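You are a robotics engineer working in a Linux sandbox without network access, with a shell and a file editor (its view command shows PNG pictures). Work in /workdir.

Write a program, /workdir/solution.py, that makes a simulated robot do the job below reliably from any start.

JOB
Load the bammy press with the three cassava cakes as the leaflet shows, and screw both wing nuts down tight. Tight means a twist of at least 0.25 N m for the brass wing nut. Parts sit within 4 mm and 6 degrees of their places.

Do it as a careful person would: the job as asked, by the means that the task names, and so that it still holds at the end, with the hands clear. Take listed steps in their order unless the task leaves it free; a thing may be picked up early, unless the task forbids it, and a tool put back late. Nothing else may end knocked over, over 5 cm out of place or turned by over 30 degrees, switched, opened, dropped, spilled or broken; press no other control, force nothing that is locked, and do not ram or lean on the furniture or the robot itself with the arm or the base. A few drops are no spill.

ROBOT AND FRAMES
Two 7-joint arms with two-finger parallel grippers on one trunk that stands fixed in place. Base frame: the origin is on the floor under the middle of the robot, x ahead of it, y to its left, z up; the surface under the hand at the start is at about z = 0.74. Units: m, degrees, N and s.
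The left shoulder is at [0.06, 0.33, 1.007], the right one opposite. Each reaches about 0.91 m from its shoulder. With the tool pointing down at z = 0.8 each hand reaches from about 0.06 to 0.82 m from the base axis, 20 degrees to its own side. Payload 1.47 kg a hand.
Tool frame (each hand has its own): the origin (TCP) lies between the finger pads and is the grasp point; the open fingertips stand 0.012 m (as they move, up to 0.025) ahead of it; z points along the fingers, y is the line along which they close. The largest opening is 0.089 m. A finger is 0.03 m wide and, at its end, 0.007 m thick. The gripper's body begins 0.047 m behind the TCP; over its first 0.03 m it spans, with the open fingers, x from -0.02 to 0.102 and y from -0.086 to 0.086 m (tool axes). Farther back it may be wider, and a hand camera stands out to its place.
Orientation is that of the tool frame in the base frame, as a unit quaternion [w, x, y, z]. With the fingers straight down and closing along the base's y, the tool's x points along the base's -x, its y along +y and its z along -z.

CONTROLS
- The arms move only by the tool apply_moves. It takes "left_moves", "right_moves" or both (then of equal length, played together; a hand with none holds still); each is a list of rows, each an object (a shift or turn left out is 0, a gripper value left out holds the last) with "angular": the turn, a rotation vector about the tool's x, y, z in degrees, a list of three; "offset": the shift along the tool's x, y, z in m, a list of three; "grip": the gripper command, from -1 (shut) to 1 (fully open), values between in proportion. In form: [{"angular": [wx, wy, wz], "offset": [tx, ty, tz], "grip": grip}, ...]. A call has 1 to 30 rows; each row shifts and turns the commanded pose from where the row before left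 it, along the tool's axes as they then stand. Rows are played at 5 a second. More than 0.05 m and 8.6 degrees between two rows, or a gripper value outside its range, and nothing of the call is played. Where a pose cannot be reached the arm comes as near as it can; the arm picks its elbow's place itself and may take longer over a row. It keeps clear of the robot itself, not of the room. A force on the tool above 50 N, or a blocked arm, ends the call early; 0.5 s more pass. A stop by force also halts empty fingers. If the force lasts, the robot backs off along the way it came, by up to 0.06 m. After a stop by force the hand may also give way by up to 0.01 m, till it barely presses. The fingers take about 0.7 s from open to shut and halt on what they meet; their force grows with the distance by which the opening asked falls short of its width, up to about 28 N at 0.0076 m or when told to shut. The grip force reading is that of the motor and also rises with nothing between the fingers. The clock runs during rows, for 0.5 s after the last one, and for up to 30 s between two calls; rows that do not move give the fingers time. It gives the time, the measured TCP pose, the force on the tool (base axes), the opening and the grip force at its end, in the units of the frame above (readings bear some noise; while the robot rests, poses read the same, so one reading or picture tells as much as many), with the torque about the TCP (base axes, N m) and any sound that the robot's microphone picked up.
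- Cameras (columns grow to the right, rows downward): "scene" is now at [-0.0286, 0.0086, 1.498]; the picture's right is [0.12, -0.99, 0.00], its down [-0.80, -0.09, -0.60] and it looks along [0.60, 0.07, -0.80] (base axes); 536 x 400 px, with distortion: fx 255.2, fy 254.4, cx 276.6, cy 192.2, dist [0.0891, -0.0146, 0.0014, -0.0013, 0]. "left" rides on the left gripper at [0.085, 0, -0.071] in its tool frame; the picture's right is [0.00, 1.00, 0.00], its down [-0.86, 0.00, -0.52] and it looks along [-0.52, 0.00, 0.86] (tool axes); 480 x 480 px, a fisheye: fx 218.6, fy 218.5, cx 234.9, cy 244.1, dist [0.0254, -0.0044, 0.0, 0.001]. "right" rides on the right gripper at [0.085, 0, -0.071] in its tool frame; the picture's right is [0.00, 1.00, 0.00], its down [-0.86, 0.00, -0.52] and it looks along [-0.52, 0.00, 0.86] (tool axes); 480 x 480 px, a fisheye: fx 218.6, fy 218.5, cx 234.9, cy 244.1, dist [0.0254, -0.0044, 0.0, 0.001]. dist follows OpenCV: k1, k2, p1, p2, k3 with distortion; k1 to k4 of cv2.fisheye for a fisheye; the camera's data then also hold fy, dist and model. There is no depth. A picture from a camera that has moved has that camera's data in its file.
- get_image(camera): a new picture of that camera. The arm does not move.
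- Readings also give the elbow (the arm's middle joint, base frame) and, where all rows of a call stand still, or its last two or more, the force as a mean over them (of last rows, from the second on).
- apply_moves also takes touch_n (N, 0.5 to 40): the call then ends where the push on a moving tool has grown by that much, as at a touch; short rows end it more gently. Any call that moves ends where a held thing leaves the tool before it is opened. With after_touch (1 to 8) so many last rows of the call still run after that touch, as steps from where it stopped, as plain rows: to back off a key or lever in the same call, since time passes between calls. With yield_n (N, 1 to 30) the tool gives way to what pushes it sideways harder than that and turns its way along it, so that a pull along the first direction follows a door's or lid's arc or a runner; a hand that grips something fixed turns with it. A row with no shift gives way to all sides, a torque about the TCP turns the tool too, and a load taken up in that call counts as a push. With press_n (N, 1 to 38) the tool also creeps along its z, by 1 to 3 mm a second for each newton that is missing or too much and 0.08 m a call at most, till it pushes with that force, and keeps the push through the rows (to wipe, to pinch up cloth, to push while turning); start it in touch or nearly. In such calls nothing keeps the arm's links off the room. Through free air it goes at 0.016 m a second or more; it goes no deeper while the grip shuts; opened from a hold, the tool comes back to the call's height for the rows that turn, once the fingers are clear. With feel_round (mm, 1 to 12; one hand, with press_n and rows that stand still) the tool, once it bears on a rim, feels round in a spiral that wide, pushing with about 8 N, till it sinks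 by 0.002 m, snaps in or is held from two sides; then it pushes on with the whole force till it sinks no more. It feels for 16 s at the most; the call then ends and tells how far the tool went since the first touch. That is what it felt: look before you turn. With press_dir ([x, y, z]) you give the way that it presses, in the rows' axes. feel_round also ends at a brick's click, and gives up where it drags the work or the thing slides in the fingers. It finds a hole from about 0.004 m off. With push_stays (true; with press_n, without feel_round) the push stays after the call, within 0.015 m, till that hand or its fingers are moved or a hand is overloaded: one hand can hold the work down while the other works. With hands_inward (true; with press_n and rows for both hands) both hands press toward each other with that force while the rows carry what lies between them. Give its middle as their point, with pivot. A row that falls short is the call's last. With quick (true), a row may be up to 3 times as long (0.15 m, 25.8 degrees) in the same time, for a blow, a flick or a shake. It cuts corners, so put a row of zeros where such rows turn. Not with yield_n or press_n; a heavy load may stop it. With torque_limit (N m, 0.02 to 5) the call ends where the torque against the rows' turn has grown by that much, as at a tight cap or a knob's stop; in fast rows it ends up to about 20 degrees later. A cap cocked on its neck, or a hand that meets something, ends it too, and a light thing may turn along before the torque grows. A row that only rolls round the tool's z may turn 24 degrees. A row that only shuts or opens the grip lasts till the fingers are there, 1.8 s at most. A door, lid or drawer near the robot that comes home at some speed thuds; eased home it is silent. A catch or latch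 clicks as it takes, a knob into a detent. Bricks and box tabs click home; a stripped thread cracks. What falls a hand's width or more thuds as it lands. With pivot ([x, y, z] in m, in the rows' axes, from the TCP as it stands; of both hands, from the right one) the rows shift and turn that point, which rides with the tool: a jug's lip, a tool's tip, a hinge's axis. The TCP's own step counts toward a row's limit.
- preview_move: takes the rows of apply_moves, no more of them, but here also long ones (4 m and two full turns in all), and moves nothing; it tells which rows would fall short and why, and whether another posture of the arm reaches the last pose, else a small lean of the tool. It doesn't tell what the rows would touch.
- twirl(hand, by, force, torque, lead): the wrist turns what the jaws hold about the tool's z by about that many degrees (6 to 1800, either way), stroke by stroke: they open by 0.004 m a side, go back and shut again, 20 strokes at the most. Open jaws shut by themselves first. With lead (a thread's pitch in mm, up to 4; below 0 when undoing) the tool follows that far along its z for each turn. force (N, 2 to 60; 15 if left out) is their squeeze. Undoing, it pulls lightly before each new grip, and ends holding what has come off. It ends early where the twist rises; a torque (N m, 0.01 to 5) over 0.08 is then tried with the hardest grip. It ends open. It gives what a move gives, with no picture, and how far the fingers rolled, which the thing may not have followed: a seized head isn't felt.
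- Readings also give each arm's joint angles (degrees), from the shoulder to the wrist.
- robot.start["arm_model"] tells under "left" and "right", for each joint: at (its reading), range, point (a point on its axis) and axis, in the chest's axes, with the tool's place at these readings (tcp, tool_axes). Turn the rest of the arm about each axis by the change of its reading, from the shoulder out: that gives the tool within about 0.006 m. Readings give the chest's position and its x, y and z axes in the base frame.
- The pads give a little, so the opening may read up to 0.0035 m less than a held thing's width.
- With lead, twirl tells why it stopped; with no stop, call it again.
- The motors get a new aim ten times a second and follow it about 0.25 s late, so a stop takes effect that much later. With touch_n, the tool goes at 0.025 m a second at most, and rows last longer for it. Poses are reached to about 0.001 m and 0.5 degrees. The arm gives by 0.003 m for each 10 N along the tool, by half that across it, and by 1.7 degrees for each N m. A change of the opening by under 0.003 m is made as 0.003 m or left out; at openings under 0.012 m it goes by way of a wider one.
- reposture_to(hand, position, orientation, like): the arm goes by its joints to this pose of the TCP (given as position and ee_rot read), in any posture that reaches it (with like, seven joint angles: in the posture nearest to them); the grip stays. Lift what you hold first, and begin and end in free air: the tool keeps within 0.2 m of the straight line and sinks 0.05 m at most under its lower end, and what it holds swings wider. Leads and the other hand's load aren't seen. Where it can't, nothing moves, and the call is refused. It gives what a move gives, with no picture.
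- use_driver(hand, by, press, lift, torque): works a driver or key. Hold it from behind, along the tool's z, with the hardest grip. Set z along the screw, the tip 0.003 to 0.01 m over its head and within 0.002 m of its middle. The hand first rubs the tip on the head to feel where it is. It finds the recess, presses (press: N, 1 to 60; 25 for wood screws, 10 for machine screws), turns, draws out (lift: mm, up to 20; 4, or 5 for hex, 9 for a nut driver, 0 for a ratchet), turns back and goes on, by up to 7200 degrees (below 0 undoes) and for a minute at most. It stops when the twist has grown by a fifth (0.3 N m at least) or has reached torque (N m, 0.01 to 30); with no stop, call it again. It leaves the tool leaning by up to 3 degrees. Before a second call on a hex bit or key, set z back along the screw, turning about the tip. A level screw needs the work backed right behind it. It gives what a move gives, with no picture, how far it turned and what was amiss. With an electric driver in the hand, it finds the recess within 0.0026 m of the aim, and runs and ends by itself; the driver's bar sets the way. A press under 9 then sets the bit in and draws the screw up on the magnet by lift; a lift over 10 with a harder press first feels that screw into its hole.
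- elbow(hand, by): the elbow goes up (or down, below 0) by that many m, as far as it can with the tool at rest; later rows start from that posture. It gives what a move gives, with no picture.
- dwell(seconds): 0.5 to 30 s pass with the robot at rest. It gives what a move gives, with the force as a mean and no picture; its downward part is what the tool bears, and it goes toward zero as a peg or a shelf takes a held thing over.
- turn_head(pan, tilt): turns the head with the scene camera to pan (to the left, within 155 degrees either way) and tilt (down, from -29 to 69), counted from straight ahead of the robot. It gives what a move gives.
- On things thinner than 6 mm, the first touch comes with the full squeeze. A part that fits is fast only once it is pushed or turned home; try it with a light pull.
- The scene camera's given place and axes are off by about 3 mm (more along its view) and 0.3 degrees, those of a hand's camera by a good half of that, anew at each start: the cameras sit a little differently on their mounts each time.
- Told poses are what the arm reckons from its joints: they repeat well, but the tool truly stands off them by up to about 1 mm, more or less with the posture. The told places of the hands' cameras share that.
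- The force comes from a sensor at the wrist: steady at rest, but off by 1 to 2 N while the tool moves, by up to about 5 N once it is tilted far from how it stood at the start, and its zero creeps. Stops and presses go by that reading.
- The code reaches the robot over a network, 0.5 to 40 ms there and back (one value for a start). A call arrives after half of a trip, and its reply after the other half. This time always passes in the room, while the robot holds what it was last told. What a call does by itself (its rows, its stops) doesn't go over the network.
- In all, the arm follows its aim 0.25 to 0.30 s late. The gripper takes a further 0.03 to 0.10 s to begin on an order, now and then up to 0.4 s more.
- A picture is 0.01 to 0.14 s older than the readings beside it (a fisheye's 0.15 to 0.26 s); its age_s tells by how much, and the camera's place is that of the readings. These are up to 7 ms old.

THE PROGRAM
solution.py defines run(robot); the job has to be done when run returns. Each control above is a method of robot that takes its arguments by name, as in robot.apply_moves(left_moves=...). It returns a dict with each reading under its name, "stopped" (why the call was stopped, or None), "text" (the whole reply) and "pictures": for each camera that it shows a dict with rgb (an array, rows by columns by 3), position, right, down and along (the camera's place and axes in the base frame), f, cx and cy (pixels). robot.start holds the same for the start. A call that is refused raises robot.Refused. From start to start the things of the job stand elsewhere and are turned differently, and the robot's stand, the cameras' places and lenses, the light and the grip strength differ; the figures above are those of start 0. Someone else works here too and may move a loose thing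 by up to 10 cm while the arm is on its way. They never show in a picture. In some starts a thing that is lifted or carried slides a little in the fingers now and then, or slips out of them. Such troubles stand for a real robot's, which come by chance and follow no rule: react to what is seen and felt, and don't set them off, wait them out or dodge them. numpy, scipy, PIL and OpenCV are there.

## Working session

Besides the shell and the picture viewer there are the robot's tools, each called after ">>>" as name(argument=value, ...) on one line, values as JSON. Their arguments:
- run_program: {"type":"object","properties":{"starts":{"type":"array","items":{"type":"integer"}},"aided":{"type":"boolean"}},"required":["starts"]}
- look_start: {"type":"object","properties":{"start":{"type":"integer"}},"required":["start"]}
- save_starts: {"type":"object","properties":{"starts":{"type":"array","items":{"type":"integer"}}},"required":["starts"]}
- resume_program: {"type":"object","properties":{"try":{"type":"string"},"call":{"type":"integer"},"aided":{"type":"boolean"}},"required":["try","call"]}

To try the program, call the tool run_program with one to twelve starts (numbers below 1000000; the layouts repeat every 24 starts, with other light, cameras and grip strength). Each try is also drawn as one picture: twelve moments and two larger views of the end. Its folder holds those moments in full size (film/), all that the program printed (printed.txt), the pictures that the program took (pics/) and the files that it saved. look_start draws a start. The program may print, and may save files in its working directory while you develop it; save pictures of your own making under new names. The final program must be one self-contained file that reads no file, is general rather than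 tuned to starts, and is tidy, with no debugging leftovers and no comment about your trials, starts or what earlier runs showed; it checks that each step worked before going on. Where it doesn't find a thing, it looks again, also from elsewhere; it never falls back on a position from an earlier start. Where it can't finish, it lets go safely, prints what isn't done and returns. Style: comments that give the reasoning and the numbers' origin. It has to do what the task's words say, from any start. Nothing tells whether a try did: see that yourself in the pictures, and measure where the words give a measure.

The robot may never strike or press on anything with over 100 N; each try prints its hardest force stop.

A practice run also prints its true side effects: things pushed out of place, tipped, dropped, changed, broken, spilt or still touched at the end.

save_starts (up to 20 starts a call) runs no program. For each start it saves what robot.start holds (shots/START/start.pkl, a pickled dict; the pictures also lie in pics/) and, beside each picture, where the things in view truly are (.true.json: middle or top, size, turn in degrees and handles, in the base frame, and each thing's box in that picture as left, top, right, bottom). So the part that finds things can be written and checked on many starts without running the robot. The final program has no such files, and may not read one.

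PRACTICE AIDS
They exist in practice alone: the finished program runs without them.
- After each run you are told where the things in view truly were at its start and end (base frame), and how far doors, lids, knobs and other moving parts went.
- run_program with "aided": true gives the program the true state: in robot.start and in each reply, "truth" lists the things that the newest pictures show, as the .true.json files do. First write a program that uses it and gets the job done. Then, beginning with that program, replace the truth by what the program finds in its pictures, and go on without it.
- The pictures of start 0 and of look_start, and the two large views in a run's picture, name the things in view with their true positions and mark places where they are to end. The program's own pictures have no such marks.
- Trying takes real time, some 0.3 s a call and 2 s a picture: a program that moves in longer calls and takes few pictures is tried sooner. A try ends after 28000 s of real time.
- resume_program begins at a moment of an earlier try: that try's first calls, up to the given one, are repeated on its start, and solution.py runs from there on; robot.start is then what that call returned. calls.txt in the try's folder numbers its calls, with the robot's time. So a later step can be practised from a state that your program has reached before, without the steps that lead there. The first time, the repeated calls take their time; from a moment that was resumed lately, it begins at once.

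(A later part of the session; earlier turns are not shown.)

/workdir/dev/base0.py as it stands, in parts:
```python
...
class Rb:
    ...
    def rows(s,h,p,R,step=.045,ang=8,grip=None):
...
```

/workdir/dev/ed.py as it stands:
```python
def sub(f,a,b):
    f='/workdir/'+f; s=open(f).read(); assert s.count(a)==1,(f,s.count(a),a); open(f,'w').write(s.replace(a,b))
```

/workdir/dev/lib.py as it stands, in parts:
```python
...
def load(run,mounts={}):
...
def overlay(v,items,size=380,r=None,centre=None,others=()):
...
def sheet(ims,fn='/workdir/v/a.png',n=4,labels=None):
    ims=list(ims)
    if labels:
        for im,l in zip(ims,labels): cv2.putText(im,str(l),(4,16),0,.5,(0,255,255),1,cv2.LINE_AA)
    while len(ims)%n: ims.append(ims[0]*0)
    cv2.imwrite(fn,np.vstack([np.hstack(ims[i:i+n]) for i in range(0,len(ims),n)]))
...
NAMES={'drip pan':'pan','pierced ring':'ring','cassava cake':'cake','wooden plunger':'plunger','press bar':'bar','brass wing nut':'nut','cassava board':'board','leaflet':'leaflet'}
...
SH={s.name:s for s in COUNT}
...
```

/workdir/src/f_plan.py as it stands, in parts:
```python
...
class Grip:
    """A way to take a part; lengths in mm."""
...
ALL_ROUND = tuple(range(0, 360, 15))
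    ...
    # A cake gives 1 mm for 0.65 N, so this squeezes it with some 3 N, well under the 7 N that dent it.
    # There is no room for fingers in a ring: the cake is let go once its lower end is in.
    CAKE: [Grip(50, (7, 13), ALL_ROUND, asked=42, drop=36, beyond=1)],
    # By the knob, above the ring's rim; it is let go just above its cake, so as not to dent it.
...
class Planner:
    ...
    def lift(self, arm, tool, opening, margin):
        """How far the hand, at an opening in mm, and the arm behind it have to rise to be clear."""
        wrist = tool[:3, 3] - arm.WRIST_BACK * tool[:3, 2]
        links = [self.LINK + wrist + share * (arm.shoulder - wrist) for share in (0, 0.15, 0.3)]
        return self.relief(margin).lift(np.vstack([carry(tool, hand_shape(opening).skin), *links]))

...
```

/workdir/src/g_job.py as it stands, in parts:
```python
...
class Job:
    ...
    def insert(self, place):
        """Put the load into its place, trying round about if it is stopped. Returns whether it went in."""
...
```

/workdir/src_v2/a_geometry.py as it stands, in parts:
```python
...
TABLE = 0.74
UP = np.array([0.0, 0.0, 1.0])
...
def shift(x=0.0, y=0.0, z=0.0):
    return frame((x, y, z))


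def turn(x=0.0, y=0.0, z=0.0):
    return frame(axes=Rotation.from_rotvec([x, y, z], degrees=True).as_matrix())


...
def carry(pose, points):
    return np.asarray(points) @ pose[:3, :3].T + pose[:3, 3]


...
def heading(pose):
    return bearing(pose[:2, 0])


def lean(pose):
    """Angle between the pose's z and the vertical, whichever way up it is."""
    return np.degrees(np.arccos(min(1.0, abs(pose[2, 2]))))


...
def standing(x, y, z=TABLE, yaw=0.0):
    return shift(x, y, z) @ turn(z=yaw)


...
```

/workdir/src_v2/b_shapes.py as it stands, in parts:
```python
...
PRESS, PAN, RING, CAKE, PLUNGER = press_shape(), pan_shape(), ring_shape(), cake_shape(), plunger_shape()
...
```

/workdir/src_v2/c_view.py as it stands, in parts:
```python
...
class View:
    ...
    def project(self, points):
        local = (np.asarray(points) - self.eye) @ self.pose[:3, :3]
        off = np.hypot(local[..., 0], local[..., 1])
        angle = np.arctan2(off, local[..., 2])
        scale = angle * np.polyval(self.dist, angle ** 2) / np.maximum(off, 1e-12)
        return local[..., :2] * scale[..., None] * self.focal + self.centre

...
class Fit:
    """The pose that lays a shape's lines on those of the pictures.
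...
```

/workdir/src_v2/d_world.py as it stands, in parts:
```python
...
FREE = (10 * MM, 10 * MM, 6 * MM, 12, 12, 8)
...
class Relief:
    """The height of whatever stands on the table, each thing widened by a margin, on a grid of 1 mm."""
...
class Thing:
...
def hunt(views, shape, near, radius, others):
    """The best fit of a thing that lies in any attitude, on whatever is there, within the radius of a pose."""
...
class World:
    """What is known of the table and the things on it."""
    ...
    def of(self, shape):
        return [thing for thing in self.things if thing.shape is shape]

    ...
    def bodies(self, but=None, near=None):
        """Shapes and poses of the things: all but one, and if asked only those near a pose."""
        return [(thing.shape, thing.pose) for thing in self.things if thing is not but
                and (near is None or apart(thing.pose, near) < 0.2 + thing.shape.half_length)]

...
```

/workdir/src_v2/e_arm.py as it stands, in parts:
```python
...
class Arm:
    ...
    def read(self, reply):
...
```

```bash
cd /workdir; ls runs | tail -30; ls runs/028_start121; grep -il "broken" runs/*/* 2>/dev/null | head; awk '/== cake/,/== plunger/' runs/028_start121/debug.txt | grep -v "pic \|align" | cut -c1-170 | head -80
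```

```text
022_start88
023_start88
024_start100
024_start101
024_start102
024_start103
024_start104
024_start105
024_start106
024_start107
024_start108
024_start109
024_start110
024_start111
025_start100
025_start107
026_start101
027_start101
028_start120
028_start121
028_start122
028_start123
028_start124
028_start125
028_start126
028_start127
028_start128
028_start129
028_start130
028_start131
calls.txt
debug.txt
film
film.png
log.pkl
pics
printed.txt
solution.py
== cake [0.46 0.03 0.74] right square lean 0 cost 0.1 93.8
   measured 0.84 cake 461.1 33.9 751.0 yaw -0.9 lean 0 | err -0.9 -1.1 0.0 yaw -8 tilt 0
   measured 0.92 cake 460.9 34.0 751.0 yaw -1.5 lean 0 | err -1.1 -1.0 0.0 yaw -8 tilt 0
   down #402 t 562 w 65.9 sq 0.0 F 0.1 0.0 0.0 T -0.01 0.01 0.01 err -0.0 0.3 -0.2 | -0.2 0.1 -0.1  
   closing #403 t 563 w 52.1 sq 0.0 F 0.2 -0.2 0.3 T 0.03 0.05 0.00   
   closing #404 t 565 w 49.1 sq 0.1 F 0.0 -0.3 0.4 T 0.01 0.03 0.00   
   closing #405 t 566 w 44.3 sq 2.0 F -0.1 -0.4 1.1 T 0.02 0.04 0.00   
   closing #406 t 567 w 42.8 sq 3.3 F 0.2 0.1 0.7 T -0.02 0.04 0.00   
   shut #407 t 568 w 42.8 sq 3.4 F 0.1 -0.1 0.5 T 0.02 0.01 0.01 err 0.1 0.2 0.7 | -0.1 0.1 0.1  
   held 0.81 seen-thought -0.0 -0.9 0.4 | 0.0 -0.0 0.0 | true-thought 0.8 -1.9 0.4 tilt 0 w 42.8 sq 3.4
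DROP cake at 82 41 104 for 75 -0 45
!! TROUBLE forced drop
   held 0.19 seen-thought -0.0 0.3 -4.6 | -0.0 -0.0 0.0 | true-thought -1.0 -48.9 81.8 tilt 142 w 42.4 sq 0.0
LIES cake 90 89 22 tilt 142 pics 78 79
      odd cake level 0.45 odd 0.92 34 deg
      found cake [0.5  0.16 0.76] lean 34
== cake [ 0.63 -0.2   0.74] right square lean 0 cost 0.0 586.3
   measured 0.92 cake 631.6 -199.0 751.0 yaw -2.1 lean 0 | err -0.4 -1.0 0.0 yaw 47 tilt 0
   measured 0.96 cake 631.5 -198.8 751.0 yaw -2.6 lean 0 | err -0.5 -0.8 0.0 yaw 47 tilt 0
   down #441 t 620 w 66.4 sq 0.0 F 0.2 0.1 0.3 T -0.02 0.04 0.01 err -0.4 -0.5 -0.7 | 0.4 -0.3 0.4  
   closing #442 t 620 w 52.5 sq 0.0 F 0.2 0.1 0.1 T -0.02 0.04 0.01   
   closing #443 t 622 w 48.7 sq 0.6 F 0.0 -0.3 0.2 T 0.03 0.00 0.01   
   STOPPED apply_moves #444 stopped in row 1 (right hand): the held thing left the tool; the commanded pose is now the measured one
   closing #445 t 624 w 46.4 sq 1.6 F 0.1 -0.2 -0.3 T 0.01 0.02 0.01   
   STOPPED apply_moves #446 stopped in row 1 (right hand): the held thing left the tool; the commanded pose is now the measured one
   closing #447 t 626 w 42.0 sq 2.1 F 0.0 -0.3 0.6 T 0.03 -0.02 0.00   
   shut #448 t 628 w 42.4 sq 2.8 F 0.2 -0.4 0.9 T 0.05 -0.01 0.00 err -1.0 -0.5 -1.4 | -0.1 0.0 0.4  
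   held 0.86 seen-thought -0.0 -0.7 0.5 | 0.0 -0.0 0.0 | true-thought 0.5 -1.2 -0.1 tilt 0 w 42.0 sq 2.0
   held 0.67 seen-thought 0.0 1.0 1.1 | -0.0 0.0 0.0 | true-thought 3.0 1.9 -0.1 tilt 0 w 42.0 sq 2.1
   over #455 t 640 w 42.0 sq 2.3 F 0.0 0.2 -0.5 T -0.03 0.01 0.01 err 0.0 -0.0 0.0 | -0.0 -0.0 0.2  
   lowered #456 t 642 w 42.4 sq 2.5 F 0.0 -0.2 0.5 T -0.03 0.02 0.01 err 0.5 0.1 0.7 | -0.0 -0.0 -0.2 stopped in row 7 (right hand): the force on the to 
   seated? 0.88 off [ 1.79 -0.72 -0.  ] 0.0 free 0.89 [-0.22 -0.74 -2.69] lean 0.9
   seated cake 587.9 146.1 785.0 yaw 89.9 lean 0 | err -0.1 -1.9 -0.0 yaw 169 tilt 0
RECOVERED cake
== cake [0.49 0.15 0.75] left  lean 27 cost 4.7 605.7
      odd cake level 0.44 odd 0.90 37 deg
   measured 0.90 cake 496.3 158.7 763.1 yaw 144.9 lean 37 | err -1.7 -0.3 1.1 yaw 79 tilt 142
      odd cake level 0.37 odd 0.87 38 deg
   measured 0.87 cake 496.2 158.7 763.4 yaw 145.3 lean 38 | err -1.8 -0.3 1.4 yaw 79 tilt 142
   down #482 t 677 w 59.6 sq 0.0 F -0.2 0.1 -0.1 T -0.01 -0.01 0.01 err 0.2 -0.6 -0.8 | -0.1 -0.1 -0.2  
   closing #483 t 678 w 51.7 sq 0.0 F -0.3 0.0 -0.1 T 0.00 -0.03 0.01   
   closing #484 t 679 w 48.7 sq 0.6 F -0.5 0.0 -0.1 T 0.01 -0.08 0.02   
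   closing #485 t 680 w 44.7 sq 2.0 F -0.3 0.1 0.1 T -0.02 -0.04 0.01   
   closing #486 t 681 w 42.8 sq 2.9 F -0.4 -0.1 0.2 T 0.03 -0.06 0.03   
   shut #487 t 683 w 42.8 sq 3.0 F -0.3 -0.2 0.3 T 0.02 -0.06 0.03 err 0.1 -0.3 -0.4 | 0.3 0.1 -0.1  
   held 0.86 seen-thought -2.5 -0.9 2.4 | 0.1 -3.4 0.0 | true-thought 2.1 0.2 1.4 tilt 142 w 42.8 sq 3.3
   set down #492 t 690 w 42.8 sq 3.2 F -0.6 0.3 1.5 T 0.04 0.00 0.03 err -0.2 0.7 -2.7 | -0.1 0.4 -0.3  
== cake [0.47 0.07 0.74] right square lean 0 cost 0.1 651.0
   measured 0.80 cake 470.7 70.8 751.0 yaw 179.5 lean 0 | err -1.3 -0.2 0.0 yaw 57 tilt 180
   measured 0.90 cake 470.6 70.8 751.0 yaw 178.9 lean 0 | err -1.4 -0.2 0.0 yaw 57 tilt 180
   down #506 t 711 w 65.9 sq 0.1 F -0.2 -0.1 0.0 T 0.01 -0.03 0.01 err 0.1 0.8 -0.2 | 0.1 -0.1 -0.0  
   closing #507 t 712 w 52.1 sq 0.0 F -0.2 0.2 -0.2 T -0.03 -0.02 0.01   
   closing #508 t 713 w 49.1 sq 0.2 F -0.2 -0.1 0.6 T -0.02 -0.01 0.02   
   STOPPED apply_moves #509 stopped in row 1 (right hand): the held thing left the tool; the commanded pose is now the measured one
   closing #510 t 715 w 46.4 sq 1.0 F 0.0 0.1 -0.4 T -0.02 0.01 0.01   
   STOPPED apply_moves #511 stopped in row 1 (right hand): the held thing left the tool; the commanded pose is now the measured one
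   closing #512 t 717 w 43.3 sq 2.1 F 0.0 0.0 -0.2 T 0.00 -0.01 0.01   
   shut #513 t 718 w 43.3 sq 1.8 F 0.0 0.0 -0.2 T -0.01 0.00 0.01 err 0.3 0.7 -0.7 | 0.1 -0.1 -0.0  
   held 0.85 seen-thought -0.0 -0.8 -0.2 | 0.0 -0.0 0.0 | true-thought 1.3 -1.8 -0.9 tilt 180 w 43.3 sq 1.3
DROP cake at 7 21 104 for -1 -0 45
!! TROUBLE forced drop
   held 0.60 seen-thought -0.1 -0.8 22.3 | 0.0 0.0 0.0 | true-thought 2.6 1.9 21.0 tilt 180 w 42.0 sq 0.1
LIES cake 10 18 83 tilt 180 pics 94 95
   seated? 0.18 off [-0.77 -4.54  0.  ] 0.0 free 0.22 [-1.47 -7.26 -3.58] lean 1.8
   seated? 0.26 off [ 6.4  -3.16 -0.  ] 0.0 free 0.45 [12.1  -8.53  3.09] lean 7.1
   hunted ('0.76', array([569.21,  78.02, 812.43]), 'lean 10')
   hunted cake 567.4 78.5 823.3 yaw -127.4 lean 10 | err -1.6 -0.5 0.3 yaw 172 tilt 180
== cake [0.57 0.08 0.81] left  lean 2 cost 0.4 697.3
      odd cake level 0.16 odd 0.63 10 deg
   measured 0.63 cake 567.5 78.2 822.8 yaw -126.7 lean 10 | err -1.5 -0.8 -0.2 yaw 172 tilt 180
      odd cake level 0.13 odd 0.66 9 deg
   measured 0.66 cake 567.6 78.1 823.2 yaw 1.5 lean 9 | err -1.4 -0.9 0.2 yaw 172 tilt 180
   down #556 t 785 w 66.8 sq 0.2 F -0.2 0.0 0.0 T 0.00 -0.03 0.02 err 0.3 -0.4 -0.1 | 0.0 -0.1 0.1  
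   closing #557 t 786 w 51.7 sq 0.1 F -0.4 0.0 0.0 T 0.02 -0.05 0.02   
   closing #558 t 788 w 49.1 sq 1.2 F -0.3 0.1 0.3 T 0.00 -0.03 0.01   
   closing #559 t 788 w 44.7 sq 2.3 F -0.2 0.1 0.9 T -0.01 -0.05 0.02   
   closing #560 t 789 w 42.4 sq 3.7 F -0.3 0.2 0.6 T 0.00 -0.04 0.02   
   shut #561 t 791 w 42.4 sq 3.5 F -0.6 0.1 0.7 T 0.00 -0.08 0.02 err 0.4 -0.4 0.8 | -0.0 0.0 0.0  
   held 0.72 seen-thought -0.0 1.1 -0.5 | -0.0 0.0 -0.0 | true-thought 1.2 0.5 0.6 tilt 179 w 42.4 sq 3.7
   set down #566 t 799 w 42.4 sq 3.3 F -0.3 0.2 -0.1 T -0.03 -0.05 0.01 err -0.4 -0.1 1.0 | 0.1 0.2 -0.1 stopped in row 12 (left hand): the force on the to 
```

```bash
cd /workdir; awk '/== cake/,/== plunger/' runs/028_start121/debug.txt | grep -v "pic \|align\|measured\|odd" | cut -c1-150 | tail -n +62 | head -60; cat runs/028_start121/printed.txt | tail -8
```

```text
== cake [0.47 0.07 0.74] left square lean 0 cost 0.0 801.2
   down #579 t 815 w 65.9 sq 0.1 F -0.3 -0.1 0.0 T 0.02 -0.04 0.02 err -0.0 0.2 -0.5 | -0.0 -0.3 0.1  
   closing #580 t 816 w 52.1 sq 0.0 F -0.2 0.1 0.0 T 0.00 -0.04 0.02   
   closing #581 t 817 w 49.1 sq 0.0 F 0.1 0.2 0.1 T -0.01 -0.02 0.02   
   closing #582 t 818 w 44.3 sq 2.8 F -0.2 0.0 1.1 T 0.04 -0.01 0.02   
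   closing #583 t 818 w 42.8 sq 3.6 F -0.1 0.0 0.7 T 0.02 -0.02 0.02   
   shut #584 t 820 w 42.8 sq 3.9 F -0.4 -0.1 0.6 T 0.04 -0.03 0.02 err -0.0 0.1 0.3 | -0.0 -0.3 0.1  
   held 0.85 seen-thought -2.2 1.4 0.8 | -0.2 -6.0 -0.0 | true-thought -0.4 0.6 0.2 tilt 180 w 42.8 sq 2.9
   held 0.69 seen-thought 0.1 -0.2 0.7 | 0.0 0.0 0.0 | true-thought 1.5 -1.6 -1.4 tilt 174 w 42.8 sq 3.3
   over #591 t 828 w 42.8 sq 3.2 F -0.7 -0.5 -0.3 T 0.07 -0.10 0.00 err 0.6 0.1 -0.1 | -0.2 -0.3 0.3  
   lowered #592 t 829 w 42.8 sq 3.1 F 0.6 -0.1 1.2 T 0.03 0.02 0.02 err 0.1 0.2 -0.0 | 0.4 0.3 0.2  
   seated? 0.94 off [-1.59 -0.23  0.  ] -0.0 free 0.94 [-3.44 -0.06  1.65] lean 6.4
   seated cake 587.4 66.8 785.0 yaw 89.9 lean 0 | err -1.6 -1.2 -0.0 yaw 81 tilt 180
RECOVERED cake
== cake [ 0.77 -0.11  0.74] right  lean 12 cost 1.7 755.2
   down #608 t 851 w 65.9 sq 0.1 F 0.0 0.4 0.3 T -0.06 0.02 0.00 err -0.1 0.0 0.0 | 0.3 0.2 0.2  
   closing #609 t 852 w 52.1 sq 0.1 F 0.0 0.3 0.4 T -0.04 0.02 0.00   
   closing #610 t 852 w 49.1 sq 0.3 F 0.1 0.2 0.4 T -0.07 0.00 -0.01   
   closing #611 t 854 w 45.6 sq 1.6 F -0.2 0.2 2.1 T -0.05 0.04 0.00   
   closing #613 t 856 w 41.6 sq 2.6 F -0.1 0.4 0.7 T -0.04 0.01 -0.01   
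   shut #614 t 857 w 42.0 sq 2.8 F 0.1 0.4 1.1 T -0.03 0.02 -0.01 err -0.1 0.0 -0.5 | 0.2 0.1 0.2  
   held 0.80 seen-thought -0.2 0.1 1.0 | -0.0 -0.0 -0.0 | true-thought 1.4 -1.1 0.0 tilt 0 w 41.6 sq 2.0
   set down #619 t 865 w 41.6 sq 3.4 F 0.2 0.4 0.3 T -0.04 0.01 0.01 err -0.2 0.1 -1.3 | -0.1 -0.1 -0.1 stopped in row 12 (right hand): the force on t
== cake [ 0.69 -0.15  0.74] right square lean 0 cost 0.0 867.1
   down #632 t 881 w 66.4 sq 0.2 F 0.0 0.2 0.2 T -0.02 0.01 0.01 err 0.3 0.2 -0.3 | 0.1 0.2 0.1  
   closing #633 t 882 w 52.5 sq 0.1 F -0.2 0.1 0.1 T -0.01 -0.03 0.01   
   closing #634 t 883 w 48.3 sq 0.1 F 0.1 0.1 0.0 T -0.01 0.02 0.00   
   closing #636 t 885 w 46.0 sq 1.2 F 0.3 0.0 0.1 T 0.02 0.08 0.01  stopped in row 1 (right hand): the held thing left 
   closing #638 t 888 w 42.4 sq 1.8 F 0.1 0.4 0.0 T -0.05 0.03 0.00   
   shut #639 t 890 w 42.4 sq 1.6 F 0.0 0.5 -0.1 T -0.07 0.01 0.00 err -0.6 -0.1 -0.5 | -0.0 0.2 0.1  
   held 0.83 seen-thought -0.0 -0.4 -0.7 | -0.0 -0.0 -0.0 | true-thought 0.7 -0.6 -0.5 tilt 0 w 42.4 sq 2.0
DROP cake at -57 -37 104 for -77 1 45
!! TROUBLE forced drop
   held 0.42 seen-thought -0.0 -0.4 6.4 | 0.0 -0.0 -0.0 | true-thought 34.6 -56.8 59.2 tilt 180 w 42.4 sq 0.1
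LIES cake -20 -164 11 tilt 0 pics 113 114
      found cake [0.75 0.05 0.75] lean 0
== cake [0.75 0.05 0.74] left  lean 36 cost 3.1 836.2
   down #672 t 935 w 66.4 sq 0.1 F -0.2 -0.3 -0.2 T 0.04 -0.04 0.04 err 0.6 -0.4 -1.0 | 0.0 0.2 0.2  
   closing #673 t 936 w 52.5 sq 0.1 F -0.2 -0.2 -0.1 T 0.03 -0.03 0.03   
   closing #674 t 937 w 48.3 sq 0.0 F -0.3 -0.2 -0.1 T 0.03 -0.05 0.03   
   closing #675 t 938 w 45.1 sq 1.0 F -0.4 -0.2 0.2 T 0.03 -0.04 0.02   
   closing #677 t 940 w 43.3 sq 1.8 F -0.2 -0.5 -0.6 T 0.06 -0.04 0.05   
   shut #678 t 942 w 43.3 sq 0.9 F 0.0 -0.4 -0.5 T 0.06 -0.01 0.05 err -0.1 -0.2 -1.4 | 0.0 0.2 0.2  
   held 0.69 seen-thought -0.5 0.9 0.7 | -0.0 -0.0 -0.0 | true-thought 1.8 0.5 0.7 tilt 1 w 43.3 sq 1.3
   set down #683 t 952 w 43.3 sq 1.7 F -0.1 -0.3 0.3 T 0.01 0.00 0.03 err -0.4 -0.4 -1.5 | 0.2 -0.3 0.2 stopped in row 12 (left hand): the force on th
== cake [ 0.47 -0.    0.74] right square lean 0 cost 0.0 921.7
!! TROUBLE the cake lies otherwise than was thought
== cake [ 0.47 -0.    0.74] left square lean 0 cost 0.1 958.5
!! TROUBLE the cake lies otherwise than was thought
== cake [ 0.47 -0.    0.74] right square lean 0 cost 0.0 975.4
   down #717 t 1012 w 66.4 sq 0.0 F 0.2 0.1 0.1 T -0.01 0.04 0.01 err 0.1 0.0 0.8 | 0.0 0.1 -0.3  
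   closing #718 t 1013 w 52.5 sq 0.1 F 0.3 0.0 0.0 T 0.01 0.05 0.01   
   closing #719 t 1014 w 48.3 sq 0.1 F 0.3 -0.1 0.1 T -0.01 0.06 0.01   
   closing #720 t 1015 w 45.6 sq 2.4 F -0.1 -0.3 0.6 T 0.04 0.00 0.01   
   closing #722 t 1017 w 42.0 sq 3.1 F 0.1 -0.2 0.6 T 0.02 0.06 0.01   
   shut #723 t 1019 w 42.0 sq 2.9 F 0.3 -0.2 0.8 T 0.03 0.06 0.01 err 0.0 -0.1 0.5 | 0.0 0.1 -0.3  
   held 0.79 seen-thought -0.0 -1.5 -0.5 | 0.0 -0.0 0.0 | true-thought 1.5 -1.4 0.6 tilt 0 w 42.0 sq 2.4
   held 0.69 seen-thought 0.0 1.4 1.6 | -0.0 0.0 -0.0 | true-thought 2.7 2.6 0.1 tilt 0 w 42.0 sq 1.9
   over #730 t 1030 w 42.0 sq 2.9 F 0.1 0.0 -0.2 T 0.01 0.02 0.01 err 0.1 0.2 0.3 | 0.1 -0.1 -0.1  
   lowered #731 t 1032 w 42.0 sq 2.6 F -0.2 -0.3 0.6 T 0.01 0.02 0.01 err 0.5 0.4 0.5 | 0.1 -0.1 -0.1 stopped in row 7 (right hand): the force on the 
Trying again: forced drop.
Trying again: forced drop.
Trying again: forced drop.
Trying again: the cake lies otherwise than was thought.
Trying again: the cake lies otherwise than was thought.
Trying again: forced drop.
The press is loaded and both wing nuts are tight.
real time 2321 pictures 171
```

```bash
cd /workdir; python - <<'E'
import glob,re,collections
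# closings with chatter: by sequence of widths / which step
steps=collections.Counter(); tot=0; rows=[]
for f in sorted(glob.glob('runs/0[12][0-9]_*/debug.txt')):
    L=open(f).read().split('\n'); seq=[]; st=[]
    for l in L:
        if 'STOPPED' in l and 'left the tool' in l: st.append(len(seq))
        m=re.match(r'\s+closing #\d+ t \d+ w ([\d.]+) sq ([\d.-]+)',l)
        if m: seq.append((float(m[1]),float(m[2])))
        elif re.match(r'\s+down',l): seq=[]; st=[]
        elif re.match(r'\s+shut',l) and seq:
            tot+=1
            if st or max(s for _,s in seq)>5: rows.append((f[5:17],seq,st))
            seq=[]; st=[]
print(tot,len(rows))
for r in rows: print(r)
E
```

```text
163 51
('017_start50/', [(52.0, 0.1), (49.2, 0.2), (46.0, 0.3), (41.6, 1.4)], [2, 3])
('017_start50/', [(52.4, 0.0), (48.8, 1.2), (46.0, 1.6), (42.4, 1.5)], [2, 3])
('017_start50/', [(52.0, 0.0), (49.2, 0.6), (44.0, 2.1), (41.6, 3.3)], [3])
('017_start50/', [(52.4, 0.0), (48.4, 0.2), (45.6, 1.6), (44.4, 6.9)], [2, 3, 3])
('020_start73/', [(52.5, 0.0), (48.9, 0.3), (45.9, 1.6), (42.9, 2.0)], [2, 3])
('020_start73/', [(51.9, 0.0), (49.2, 0.8), (46.5, 0.8), (42.0, 2.5)], [2, 3])
('020_start73/', [(51.9, 0.2), (49.2, 0.3), (45.9, 1.3), (42.0, 2.9)], [2, 3])
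('020_start75/', [(52.1, 0.2), (49.1, 0.7), (46.0, 1.5), (45.6, 7.7)], [2, 3, 3])
('020_start75/', [(51.7, 0.1), (48.7, 0.1), (45.1, 1.9), (42.8, 2.6)], [3])
('020_start75/', [(52.5, 0.0), (48.7, 0.6), (43.7, 3.1), (42.8, 2.7)], [2, 2])
('020_start77/', [(51.8, 0.1), (50.0, 0.1), (46.1, 2.0), (42.5, 3.1)], [1, 3])
('020_start77/', [(51.8, 0.0), (49.3, 0.5), (46.4, 1.0), (41.8, 5.2)], [2])
('020_start77/', [(51.8, 0.1), (49.3, 0.3), (46.1, 1.1), (43.9, 4.4)], [2, 3, 3])
('020_start79/', [(51.6, 0.0), (48.8, 0.8), (46.0, 1.1), (42.4, 3.7)], [2])
('020_start79/', [(52.0, 0.0), (49.2, 1.4), (45.2, 1.5), (43.2, 2.7)], [3])
('020_start79/', [(52.0, 0.0), (47.2, 1.1), (46.0, 1.6), (42.4, 3.7)], [2])
('020_start79/', [(52.0, 0.0), (49.6, 0.9), (46.0, 1.4), (42.4, 4.4)], [2])
('020_start80/', [(51.6, 0.0), (48.9, 0.5), (46.4, 3.3), (42.4, 1.8)], [2, 2, 3])
('020_start80/', [(52.4, 0.0), (48.9, 0.5), (44.8, 2.1), (43.2, 2.5)], [3])
('020_start81/', [(52.2, 0.0), (49.3, 0.4), (46.5, 0.8), (39.9, 16.0)], [2, 3])
('020_start81/', [(52.5, 0.1), (48.6, 0.5), (45.8, 1.5), (44.4, 4.8)], [2, 3, 3])
('020_start81/', [(52.2, 0.1), (49.3, 0.1), (45.1, 3.1), (42.3, 3.1)], [3])
('020_start81/', [(52.5, 0.2), (48.6, 1.1), (45.8, 1.7), (42.7, 2.7)], [2, 3])
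('020_start84/', [(52.0, 0.1), (49.2, 0.6), (45.2, 1.9), (42.8, 2.7)], [3])
('020_start84/', [(52.4, 0.8), (46.8, 19.7), (46.0, 1.6), (44.4, 5.0)], [])
('020_start86/', [(52.0, 0.0), (49.3, 0.6), (46.0, 1.0), (43.5, 2.9)], [2])
('021_start78/', [(52.4, 0.0), (49.6, 1.2), (45.9, 1.4), (43.7, 2.8)], [1])
('021_start79/', [(51.6, 0.0), (49.2, 0.7), (44.8, 1.7), (44.8, 6.6)], [3, 3])
('021_start79/', [(52.0, 0.1), (49.2, 1.2), (45.2, 2.0), (44.4, 4.8)], [3, 3])
('021_start79/', [(52.0, 0.0), (49.2, 0.6), (44.8, 2.3), (42.8, 2.9)], [3])
('021_start84/', [(51.6, 0.2), (49.2, 1.5), (45.6, 2.3), (43.6, 3.1)], [3])
('021_start84/', [(51.6, 0.1), (48.8, 0.4), (44.8, 8.1), (42.8, 2.4)], [])
('021_start88/', [(52.2, 0.1), (49.2, 0.3), (44.0, 13.9), (42.9, 2.4)], [])
('021_start89/', [(51.5, 0.4), (49.0, 0.6), (46.1, 1.7), (43.6, 2.7)], [2])
('021_start89/', [(51.8, 0.0), (49.3, 0.5), (46.1, 1.8), (43.2, 3.5)], [1])
('021_start94/', [(52.4, 0.0), (48.8, 0.8), (46.0, 1.0), (42.4, 3.6)], [2])
('021_start94/', [(51.6, 0.0), (49.2, 0.8), (44.8, 2.4), (42.8, 2.4)], [3])
('021_start95/', [(51.9, 0.2), (49.1, 0.1), (44.8, 2.6), (43.5, 2.8)], [3])
('021_start95/', [(51.9, 0.1), (49.6, 1.0), (45.2, 2.1), (42.4, 2.9)], [2, 3])
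('021_start95/', [(51.9, 0.1), (49.1, 0.6), (46.1, 1.3), (42.4, 2.2)], [2, 3])
('021_start95/', [(51.9, 0.2), (49.1, 0.3), (45.6, 1.0), (42.0, 2.1)], [3])
('028_start121', [(52.5, 0.0), (48.7, 0.6), (46.4, 1.6), (42.0, 2.1)], [2, 3])
('028_start121', [(52.1, 0.0), (49.1, 0.2), (46.4, 1.0), (43.3, 2.1)], [2, 3])
('028_start121', [(52.1, 0.1), (49.1, 0.3), (45.6, 1.6), (41.6, 2.6)], [3])
('028_start121', [(52.5, 0.1), (48.3, 0.1), (46.0, 1.2), (42.4, 1.8)], [2, 2, 3])
('028_start121', [(52.5, 0.1), (48.3, 0.0), (45.1, 1.0), (43.3, 1.8)], [3])
('028_start121', [(52.5, 0.1), (48.3, 0.1), (45.6, 2.4), (42.0, 3.1)], [3])
('028_start122', [(51.5, 0.0), (49.3, 0.8), (44.8, 2.4), (43.1, 1.8)], [3])
('028_start122', [(52.4, 0.0), (48.7, 0.7), (45.6, 0.9), (42.8, 1.9)], [2, 3])
('028_start122', [(52.1, 0.0), (49.3, 0.5), (45.1, 2.0), (42.8, 3.1)], [3])
('028_start125', [(52.0, 0.0), (49.6, 0.6), (46.0, 1.8), (43.6, 3.3)], [1])
```

```bash
cd /workdir; python - <<'E'
import glob,re,collections,numpy as np
T=[];N=[]
for f in sorted(glob.glob('runs/02[0-9]_*/debug.txt')):
    kind=None
    for l in open(f):
        if l.startswith('=='): kind=l.split()[1]
        m=re.match(r'\s+lowered #\d+ t \d+ w ([\d.]+) sq ([\d.-]+) F (\S+) (\S+) (\S+) .* err (\S+) (\S+) (\S+) \|(.*)',l)
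        if m and kind=='cake': (T if 'stopped' in m[9] else N).append((float(m[8]),float(m[5]),float(m[1]),float(m[2])))
T=np.array(T);N=np.array(N)
print(len(T),np.percentile(T[:,0],[0,10,50,90,100]),len(N),np.percentile(N[:,0],[0,10,50,90,100]),np.percentile(N[:,1],[0,10,50,90,100]))
print(np.sort(T[:,0]))
E
grep -n "ring" runs/028_start120/debug.txt | grep -v pic | cut -c1-170 | head -30; grep -n "pic 4[0-4] \|STOPPED" runs/028_start120/debug.txt | cut -c1-200; cat dev/lib.py
```

```text
61 [-0.1  0.   0.4  1.3  4.6] 43 [-0.6 -0.2  0.2  0.5  0.7] [-1.    0.28  1.7   2.58  2.9 ]
[-0.1 -0.1 -0.1 -0.1  0.   0.   0.   0.   0.   0.   0.   0.1  0.1  0.1
  0.1  0.1  0.1  0.2  0.2  0.2  0.3  0.3  0.3  0.3  0.3  0.3  0.3  0.3
  0.3  0.4  0.4  0.4  0.4  0.5  0.5  0.5  0.6  0.6  0.6  0.6  0.6  0.6
  0.7  0.7  0.7  0.7  0.9  0.9  0.9  1.1  1.2  1.2  1.2  1.2  1.3  1.3
  1.4  1.4  1.4  4.2  4.6]
19:world (array([ 0.23, -0.59]), array([1.09, 0.84])) press 589 120 808, bar 701 102 751, pan 485 472 749, board 472 -191 746, leaflet 979 209 873, plunger 411 26 763, pl
36:KINDS ['pan', 'ring', 'nut']
70:== ring [0.73 0.41 0.74] left square lean 0 cost 0.1 208.8
72:   measured 1.00 ring 732.1 407.1 759.0 yaw 0.0 lean 0 | err 1.1 1.1 -0.0 yaw -16 tilt 0
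74:   measured 1.00 ring 732.0 407.6 759.0 yaw 0.0 lean 0 | err 1.0 1.6 0.0 yaw -16 tilt 0
79:DROP ring at 79 -3 88 for 77 -1 53
87:   seated ring 589.8 196.7 793.0 yaw 90.2 lean 0 | err 1.8 -0.3 0.0 yaw -33 tilt 0
88:RECOVERED ring
89:== ring [0.5  0.21 0.74] left square lean 0 cost 0.2 251.3
91:   measured 1.00 ring 504.2 205.4 759.0 yaw 0.0 lean 0 | err 1.2 0.4 -0.0 yaw 124 tilt 0
93:   measured 1.00 ring 503.9 205.1 759.0 yaw 0.0 lean 0 | err 0.9 0.1 0.0 yaw 124 tilt 0
98:DROP ring at 3 11 101 for 1 -1 53
108:searching ring [0.52 0.08 0.94]
110:searching ring [0.72 0.08 0.94]
112:searching ring [0.52 0.3  0.94]
114:searching ring [ 0.52 -0.08  0.94]
116:searching ring [0.72 0.3  0.94]
118:searching ring [ 0.72 -0.08  0.94]
120:searching ring [0.33 0.08 0.94]
122:searching ring [0.33 0.3  0.94]
124:searching ring [ 0.33 -0.08  0.94]
126:searching ring [0.52 0.52 0.94]
128:searching ring [0.72 0.52 0.94]
130:searching ring [ 0.52 -0.3   0.94]
132:searching ring [ 0.72 -0.3   0.94]
134:searching ring [0.33 0.52 0.94]
136:searching ring [ 0.33 -0.3   0.94]
138:searching ring [ 0.52 -0.52  0.94]
140:searching ring [ 0.72 -0.52  0.94]
142:searching ring [ 0.33 -0.52  0.94]
100:      pic 40 recover left #186 t=278
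102:      pic 41 look_round left #193 t=286
103:      pic 42 look_round left #198 t=293
109:      pic 43 search left #203 t=303
111:      pic 44 search left #208 t=308
153:   STOPPED apply_moves #314 stopped in row 11 (left hand): the held thing left the tool; the commanded pose is now the measured one
224:   STOPPED apply_moves #465 stopped in row 6 (left hand): the held thing left the tool; the commanded pose is now the measured one
289:   STOPPED apply_moves #600 stopped in row 5 (left hand): the force on the tool passed its limit at 58 N (the readings are from after the stop); the commanded pose is now the measured one
302:   STOPPED apply_moves #612 stopped in row 6 (left hand): the force on the tool passed its limit at 57 N (the readings are from after the stop); the commanded pose is now the measured one
import glob,pickle,json,sys,time
for f in sorted(glob.glob("/workdir/src/[a-g]_*.py")): exec(compile(open(f).read(),f,'exec'))
np.set_printoptions(linewidth=200,precision=4,suppress=True)
def tq(p,q): return frame(p,Rotation.from_quat([q[1],q[2],q[3],q[0]]).as_matrix())
def load(run,mounts={}):
    L=pickle.load(open(f'/workdir/runs/{run}/log.pkl','rb')); V=[]
    for l in L:
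        h=l['hand']
        if 'png' in l['pic']: l['pic']['rgb']=cv2.imdecode(l['pic'].pop('png'),1)
        if 'last' in l: T=tq(l['last'][h+'_position'],l['last'][h+'_ee_rot']); w=l['last'][h+'_gripper_width']
        else: T=tq(l['pos'],l['q']); w=l['w']
        B=l.get('bias',np.eye(4)); v=View(l['pic'],B@T,w,mounts.get(h,l.get('mount',np.zeros(6))),B); v.log=l; V.append(v)
    return V
def overlay(v,items,size=380,r=None,centre=None,others=()):
    pts=[]
    for shape,pose in items:
        for tr in traces(v,shape,pose,others): pts.append(v.project(carry(pose,tr[0])))
    pts=np.vstack(pts) if pts else np.array([[240.,240]])
    c=(pts.min(0)+pts.max(0))/2 if centre is None else np.array(centre,float)
    r=r or max(20,(pts.max(0)-pts.min(0)).max()/2+8); sc=size/(2*r)
    M=np.array([[sc,0,size/2-c[0]*sc],[0,sc,size/2-c[1]*sc]])
    im=cv2.warpAffine(v.image,M,(size,size),flags=cv2.INTER_CUBIC)
    im=(255*(np.clip(im,0,255)/255.)**.8).astype(np.uint8)[...,::-1].copy()
    for p in pts@M[:,:2].T+M[:,2]: cv2.circle(im,tuple((p*16).round().astype(int)),16,(255,0,255),-1,cv2.LINE_AA,4)
    return im
def sheet(ims,fn='/workdir/v/a.png',n=4,labels=None):
    ims=list(ims)
    if labels:
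        for im,l in zip(ims,labels): cv2.putText(im,str(l),(4,16),0,.5,(0,255,255),1,cv2.LINE_AA)
    while len(ims)%n: ims.append(ims[0]*0)
    cv2.imwrite(fn,np.vstack([np.hstack(ims[i:i+n]) for i in range(0,len(ims),n)]))
FLAT=[.01,.01,1e-6,1e-4,1e-4,5]
def resid(views,shape,pose,reach=3,others=()):
    out=[];w=[]
    for v in views:
        for tr in traces(v,shape,pose,others):
            px,n,c=seek(v,pose,tr,reach); out.append(((px-v.project(carry(pose,tr[0])))*n).sum(1)); w.append(c)
    return np.concatenate(out),np.concatenate(w)
def dimfit(make,p0,cases,step=.5,rounds=4,spread=FLAT,fixed={}):
    p=dict(p0); cases=[list(c) for c in cases]
    def cost(p,refit=False):
        sh=make(**p,**fixed); tot=0;n=0
        for c in cases:
            f=Fit(c[0],sh,c[1],c[2] if len(c)>2 else spread,(3,2) if refit else (2,))
            if refit: c[1]=f.pose
            r,w=resid(c[0],sh,f.pose); w=w**2/(w**2+64); tot+=(1-w/(1+(r/.6)**2)).sum(); n+=len(w)
        return tot/n
    best=cost(p,True); print('start',best)
    for it in range(rounds):
        for k in p:
            for sg in(1,-1):
                imp=False
                for _ in range(8):
                    q=dict(p); q[k]+=sg*step; c=cost(q)
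                    if c<best: best=c;p=q;imp=True
                    else: break
                if imp: break
        best=cost(p,True); step*=.6
    print(make.__name__,round(best,3),{k:round(v,2) for k,v in p.items()})
    return p,cases
NAMES={'drip pan':'pan','pierced ring':'ring','cassava cake':'cake','wooden plunger':'plunger','press bar':'bar','brass wing nut':'nut','cassava board':'board','leaflet':'leaflet'}
def truths(V):
    T={}
    for v in V:
        for t in v.log['truth'] or []:
            if t['name'] in NAMES: T[(t['name'],tuple(np.round(t['centre'],2)))]=t
    out=[]
    for t in T.values():
        if not any(o[0]==NAMES[t['name']] and np.linalg.norm(o[1][:2,3]-t['centre'][:2])<.01 for o in out):
            out.append((NAMES[t['name']],standing(*t['centre'][:2],t['centre'][2]-t['size'][2]/2,t['yaw']),t['tilt']))
    return out
def dbg(*a): print(*a)
SH={s.name:s for s in COUNT}
def compare(W,T):
    out=[]
    for t in W.things:
        c=[(np.linalg.norm(t.middle[:2]-q[:2,3]),q,tilt) for k,q,tilt in T if k==t.shape.name]
        if not c: out.append('%s(%.3f,%.3f)'%(t.shape.name,*t.pose[:2,3])); continue
        d,q,tilt=min(c,key=lambda e:e[0]); dz=t.middle[2]-q[2,3]-t.shape.height/2
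        out.append('%s %.1f'%(t.shape.name[:3],d*1e3)+(' z%+.0f'%(dz*1e3) if abs(dz)>.0015 else '')+(' tilt %.0f/%d'%(lean(t.pose),tilt) if tilt or lean(t.pose)>1 else ''))
    return ', '.join(out)+' MISSING '*any(len(W.of(s))<n for s,n in COUNT.items())+' '.join(s.name for s,n in COUNT.items() if len(W.of(s))<n)
```

```bash
cd /workdir; python - <<'E'
import sys; sys.path.insert(0,'dev')
from ed import sub
sub('src/f_plan.py','''    # There is no room for fingers in a ring: the cake is let go once its lower end is in.
    CAKE: [Grip(50, (7, 13), ALL_ROUND, asked=42, drop=36, beyond=1)],''','''    # There is no room for fingers in a ring: the cake is let go once its lower end is in. The fingertips stop
    # short of the rim, as a knock on it sets them rattling on the cake.
    CAKE: [Grip(50, (7, 13), ALL_ROUND, asked=42, drop=36, beyond=-2.5, shy=5)],''')
E
sed -n 98,107p runs/028_start120/debug.txt | cut -c1-200
cat > dev/t8.py <<'E'
exec(open('/workdir/dev/lib.py').read())
def world_of(v):
    W=World.__new__(World); W.area=(np.array([.23,-.6]),np.array([1.09,.84])); W.failed=[]; W.things=[]
    for n,p,f in v.log['world']:
        t=Thing(SH[n],p); t.fixed=f; W.things.append(t)
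    return W
def true_of(v,name): return [t for t in v.log['truth'] if NAMES.get(t['name'])==name]
E
python - <<'E'
exec(open('/workdir/dev/t8.py').read())
V=load('028_start120'); vs=V[41:43]; W=world_of(vs[0])
print([(t['centre'],t['tilt']) for t in true_of(vs[0],'ring')])
near=standing(*[t for t in true_of(vs[0],'ring') if t['tilt']>5][0]['centre'][:2])
others=W.bodies(near=near)
t0=time.time(); f=hunt(vs,RING,near@shift(0.002,.008),.06,others); print(time.time()-t0,f.score,f.count,carry(f.pose,UP*.019),lean(f.pose))
c=[t for t in true_of(vs[0],'ring') if t['tilt']>5][0]['centre']
fits=[Fit(vs,RING,shift(*c)@turn(z=z)@turn(x=15)@shift(z=-.019),FREE,others=others) for z in range(0,360,30)]
g=max(fits,key=lambda f:f.score); print(g.score,g.count,carry(g.pose,UP*.019),lean(g.pose),Relief(others,0).lift(carry(g.pose,RING.skin)))
sheet([overlay(v,[(RING,p)],r=70,centre=v.project(c)) for p in (f.pose,g.pose) for v in vs],n=4)
E
```

```text
DROP ring at 3 11 101 for 1 -1 53
!! TROUBLE forced drop
      pic 40 recover left #186 t=278
   held 0.17 seen-thought 0.0 0.1 -0.3 | -0.0 -0.0 -0.0 | true-thought 0.5 -2.8 41.3 tilt 15 w 0.0 sq 19.4
      pic 41 look_round left #193 t=286
      pic 42 look_round left #198 t=293
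LIES ring 3 8 60 tilt 15 pics 41 42
   seated? 0.33 off [ 2.35  3.41 -0.  ] 0.0 free 0.53 [-0.65  5.52  5.91] lean 1.3
   seated? 0.34 off [-1.96  2.26 -0.  ] -0.0 free 0.64 [-1.59 -1.63  5.31] lean 5.9
   hunted ('0.36', array([580.52,  79.42, 797.57]), 'lean 52')
[([0.731, 0.635, 0.759], 0), ([0.588, 0.197, 0.793], 0), ([0.581, 0.123, 0.8], 15)]
4.739444017410278 0.5763888888888888 144 [0.5825 0.1236 0.7994] 13.283909026117135
0.5763888888888888 144 [0.5824 0.1235 0.7994] 13.271132465456986 -0.0006579857098122366
```

View /workdir/v/a.png

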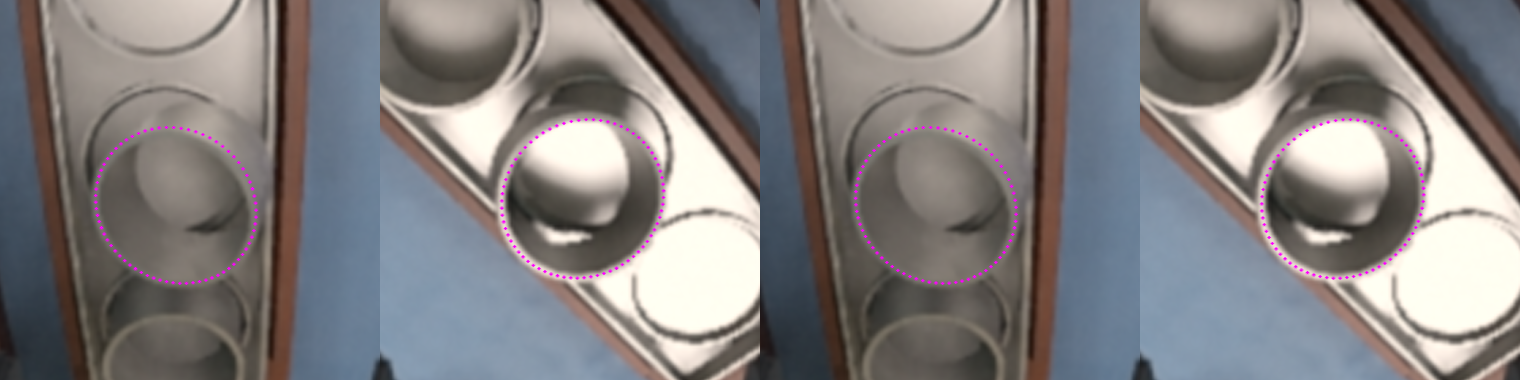

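```bash
cd /workdir; nproc; cat > dev/t9.py <<'E'
exec(open('/workdir/dev/t8.py').read())
import re,multiprocessing as mp
def cases():
    out=[]
    for d in sorted(glob.glob('/workdir/runs/028_*')):
        drop=None
        for l in open(d+'/debug.txt'):
            m=re.match(r'DROP (\w+) at (\S+) (\S+) (\S+)',l)
            if m: drop=(m[1],np.array([float(m[i]) for i in (2,3,4)])*1e-3)
            m=re.match(r'LIES (\w+) (\S+) (\S+) (\S+) tilt (\d+).* pics (\d+) (\d+)',l)
            if m and drop and drop[0]==m[1]:
                out.append((d.split('/')[-1],m[1],drop[1],np.array([float(m[i]) for i in (2,3,4)])*1e-3,int(m[5]),int(m[6]),int(m[7]))); drop=None
    return out
CASES=[]
for run in sorted({c[0] for c in cases()}):
    V=load(run)
    for c in cases():
        if c[0]==run:
            vs=[V[c[5]],V[c[6]]]; W=world_of(vs[0]); P=W.of(PRESS)[0].pose
            CASES.append(dict(run=run,shape=SH[c[1]],views=vs,W=W,drop=carry(P,c[2]),true=carry(P,c[3]),tilt=c[4],pics=c[5:],yaw=heading(P)))
def one(i):
    c=CASES[i]; s=c['shape']; res=[]
    for j in ((0,0),(.0015,.001),(-.001,.002)):
        near=standing(*(c['drop'][:2]+j),TABLE,c['yaw']); t0=time.time()
        f=hunt(c['views'],s,near,.06,c['W'].bodies(near=near))
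        res.append('none' if not f else '%.2f/%.0f/%.0f'%(f.score,1e3*np.linalg.norm(carry(f.pose,UP*s.height/2)-c['true']),lean(f.pose)))
    return '%s %s %s tilt %d z %.0f far %.0f: '%(c['run'][9:],c['pics'],s.name,c['tilt'],(c['true'][2]-TABLE)*1e3,1e3*np.linalg.norm((c['drop']-c['true'])[:2]))+'  '.join(res)+' %.0fs'%(time.time()-t0)
def runall(sel):
    cv2.setNumThreads(1)
    with mp.Pool(4) as p:
        for r in p.imap(one,sel): print(r,flush=True)
if __name__=='__main__':
    runall([i for i,c in enumerate(CASES) if (c['tilt'] or c['true'][2]>TABLE+.03) and np.linalg.norm((c['drop']-c['true'])[:2])<.06])
E
OMP_NUM_THREADS=1 timeout 570 python dev/t9.py
```

```text
2
120 (22, 23) pan tilt 6 z 47 far 13: 0.94/2/6  0.94/2/5  0.95/2/5 35s
120 (35, 36) ring tilt 0 z 53 far 4: 0.90/2/1  0.90/2/1  0.90/2/1 9s
120 (41, 42) ring tilt 15 z 60 far 3: 0.38/60/51  0.58/2/13  0.58/2/13 9s
121 (25, 26) ring tilt 12 z 59 far 26: 0.72/2/11  0.71/2/11  0.71/2/11 9s
121 (78, 79) cake tilt 142 z 22 far 49: 0.92/2/34  0.92/2/35  0.93/2/34 8s
121 (94, 95) cake tilt 180 z 83 far 4: 0.75/2/12  0.75/2/8  0.76/2/10 8s
122 (20, 21) pan tilt 22 z 24 far 44: 1.00/1/21  1.00/1/21  1.00/1/21 33s
122 (39, 40) ring tilt 155 z 40 far 58: 1.00/1/26  1.00/1/25  1.00/1/25 10s
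122 (75, 76) ring tilt 90 z 29 far 59: 0.72/1/89  0.72/1/89  0.72/1/89 10s
123 (25, 26) ring tilt 0 z 53 far 10: 0.90/2/1  0.90/2/1  0.90/2/1 9s
123 (31, 32) ring tilt 0 z 53 far 2: 0.90/2/1  0.90/2/1  0.90/2/1 9s
123 (40, 41) ring tilt 90 z 29 far 40: 0.84/3/88  0.82/2/89  0.83/2/90 10s
123 (57, 58) cake tilt 0 z 83 far 3: 0.86/3/2  0.86/3/3  0.87/3/2 8s
123 (70, 71) cake tilt 180 z 11 far 58: none  0.51/7/36  0.53/7/50 8s
123 (86, 87) cake tilt 0 z 83 far 0: 0.88/2/2  0.87/2/3  0.88/2/2 8s
123 (120, 121) bar tilt 180 z 11 far 26: 1.00/2/1  1.00/2/1  1.00/2/1 44s
124 (55, 56) cake tilt 0 z 83 far 1: 0.89/1/1  0.89/1/1  0.90/1/1 8s
124 (141, 142) nut tilt 0 z 42 far 17: 0.91/2/3  0.91/2/3  0.91/2/3 25s
125 (20, 21) pan tilt 0 z 48 far 1: 0.93/1/1  0.93/1/1  0.93/1/1 38s
126 (28, 29) ring tilt 0 z 53 far 4: 0.86/1/0  0.85/1/1  0.86/1/0 10s
126 (37, 38) ring tilt 10 z 58 far 18: 0.99/1/10  0.99/1/10  0.99/1/10 12s
126 (56, 57) ring tilt 90 z 29 far 21: 0.61/2/90  0.61/2/90  0.62/1/90 11s
126 (81, 82) cake tilt 0 z 83 far 1: 0.95/1/5  0.95/1/5  0.95/1/4 9s
127 (70, 71) plunger tilt 116 z 21 far 45: 0.98/3/62  0.97/3/62  0.99/3/62 15s
128 (20, 21) pan tilt 0 z 48 far 1: 0.93/1/1  0.93/1/1  0.93/1/1 30s
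129 (35, 36) ring tilt 90 z 29 far 53: 0.67/1/90  0.67/0/90  0.68/1/90 11s
130 (20, 21) pan tilt 0 z 48 far 1: 0.90/2/1  0.88/1/1  0.88/1/1 22s
131 (29, 30) pan tilt 0 z 48 far 2: 0.94/1/1  0.94/1/1  0.94/1/1 18s
```

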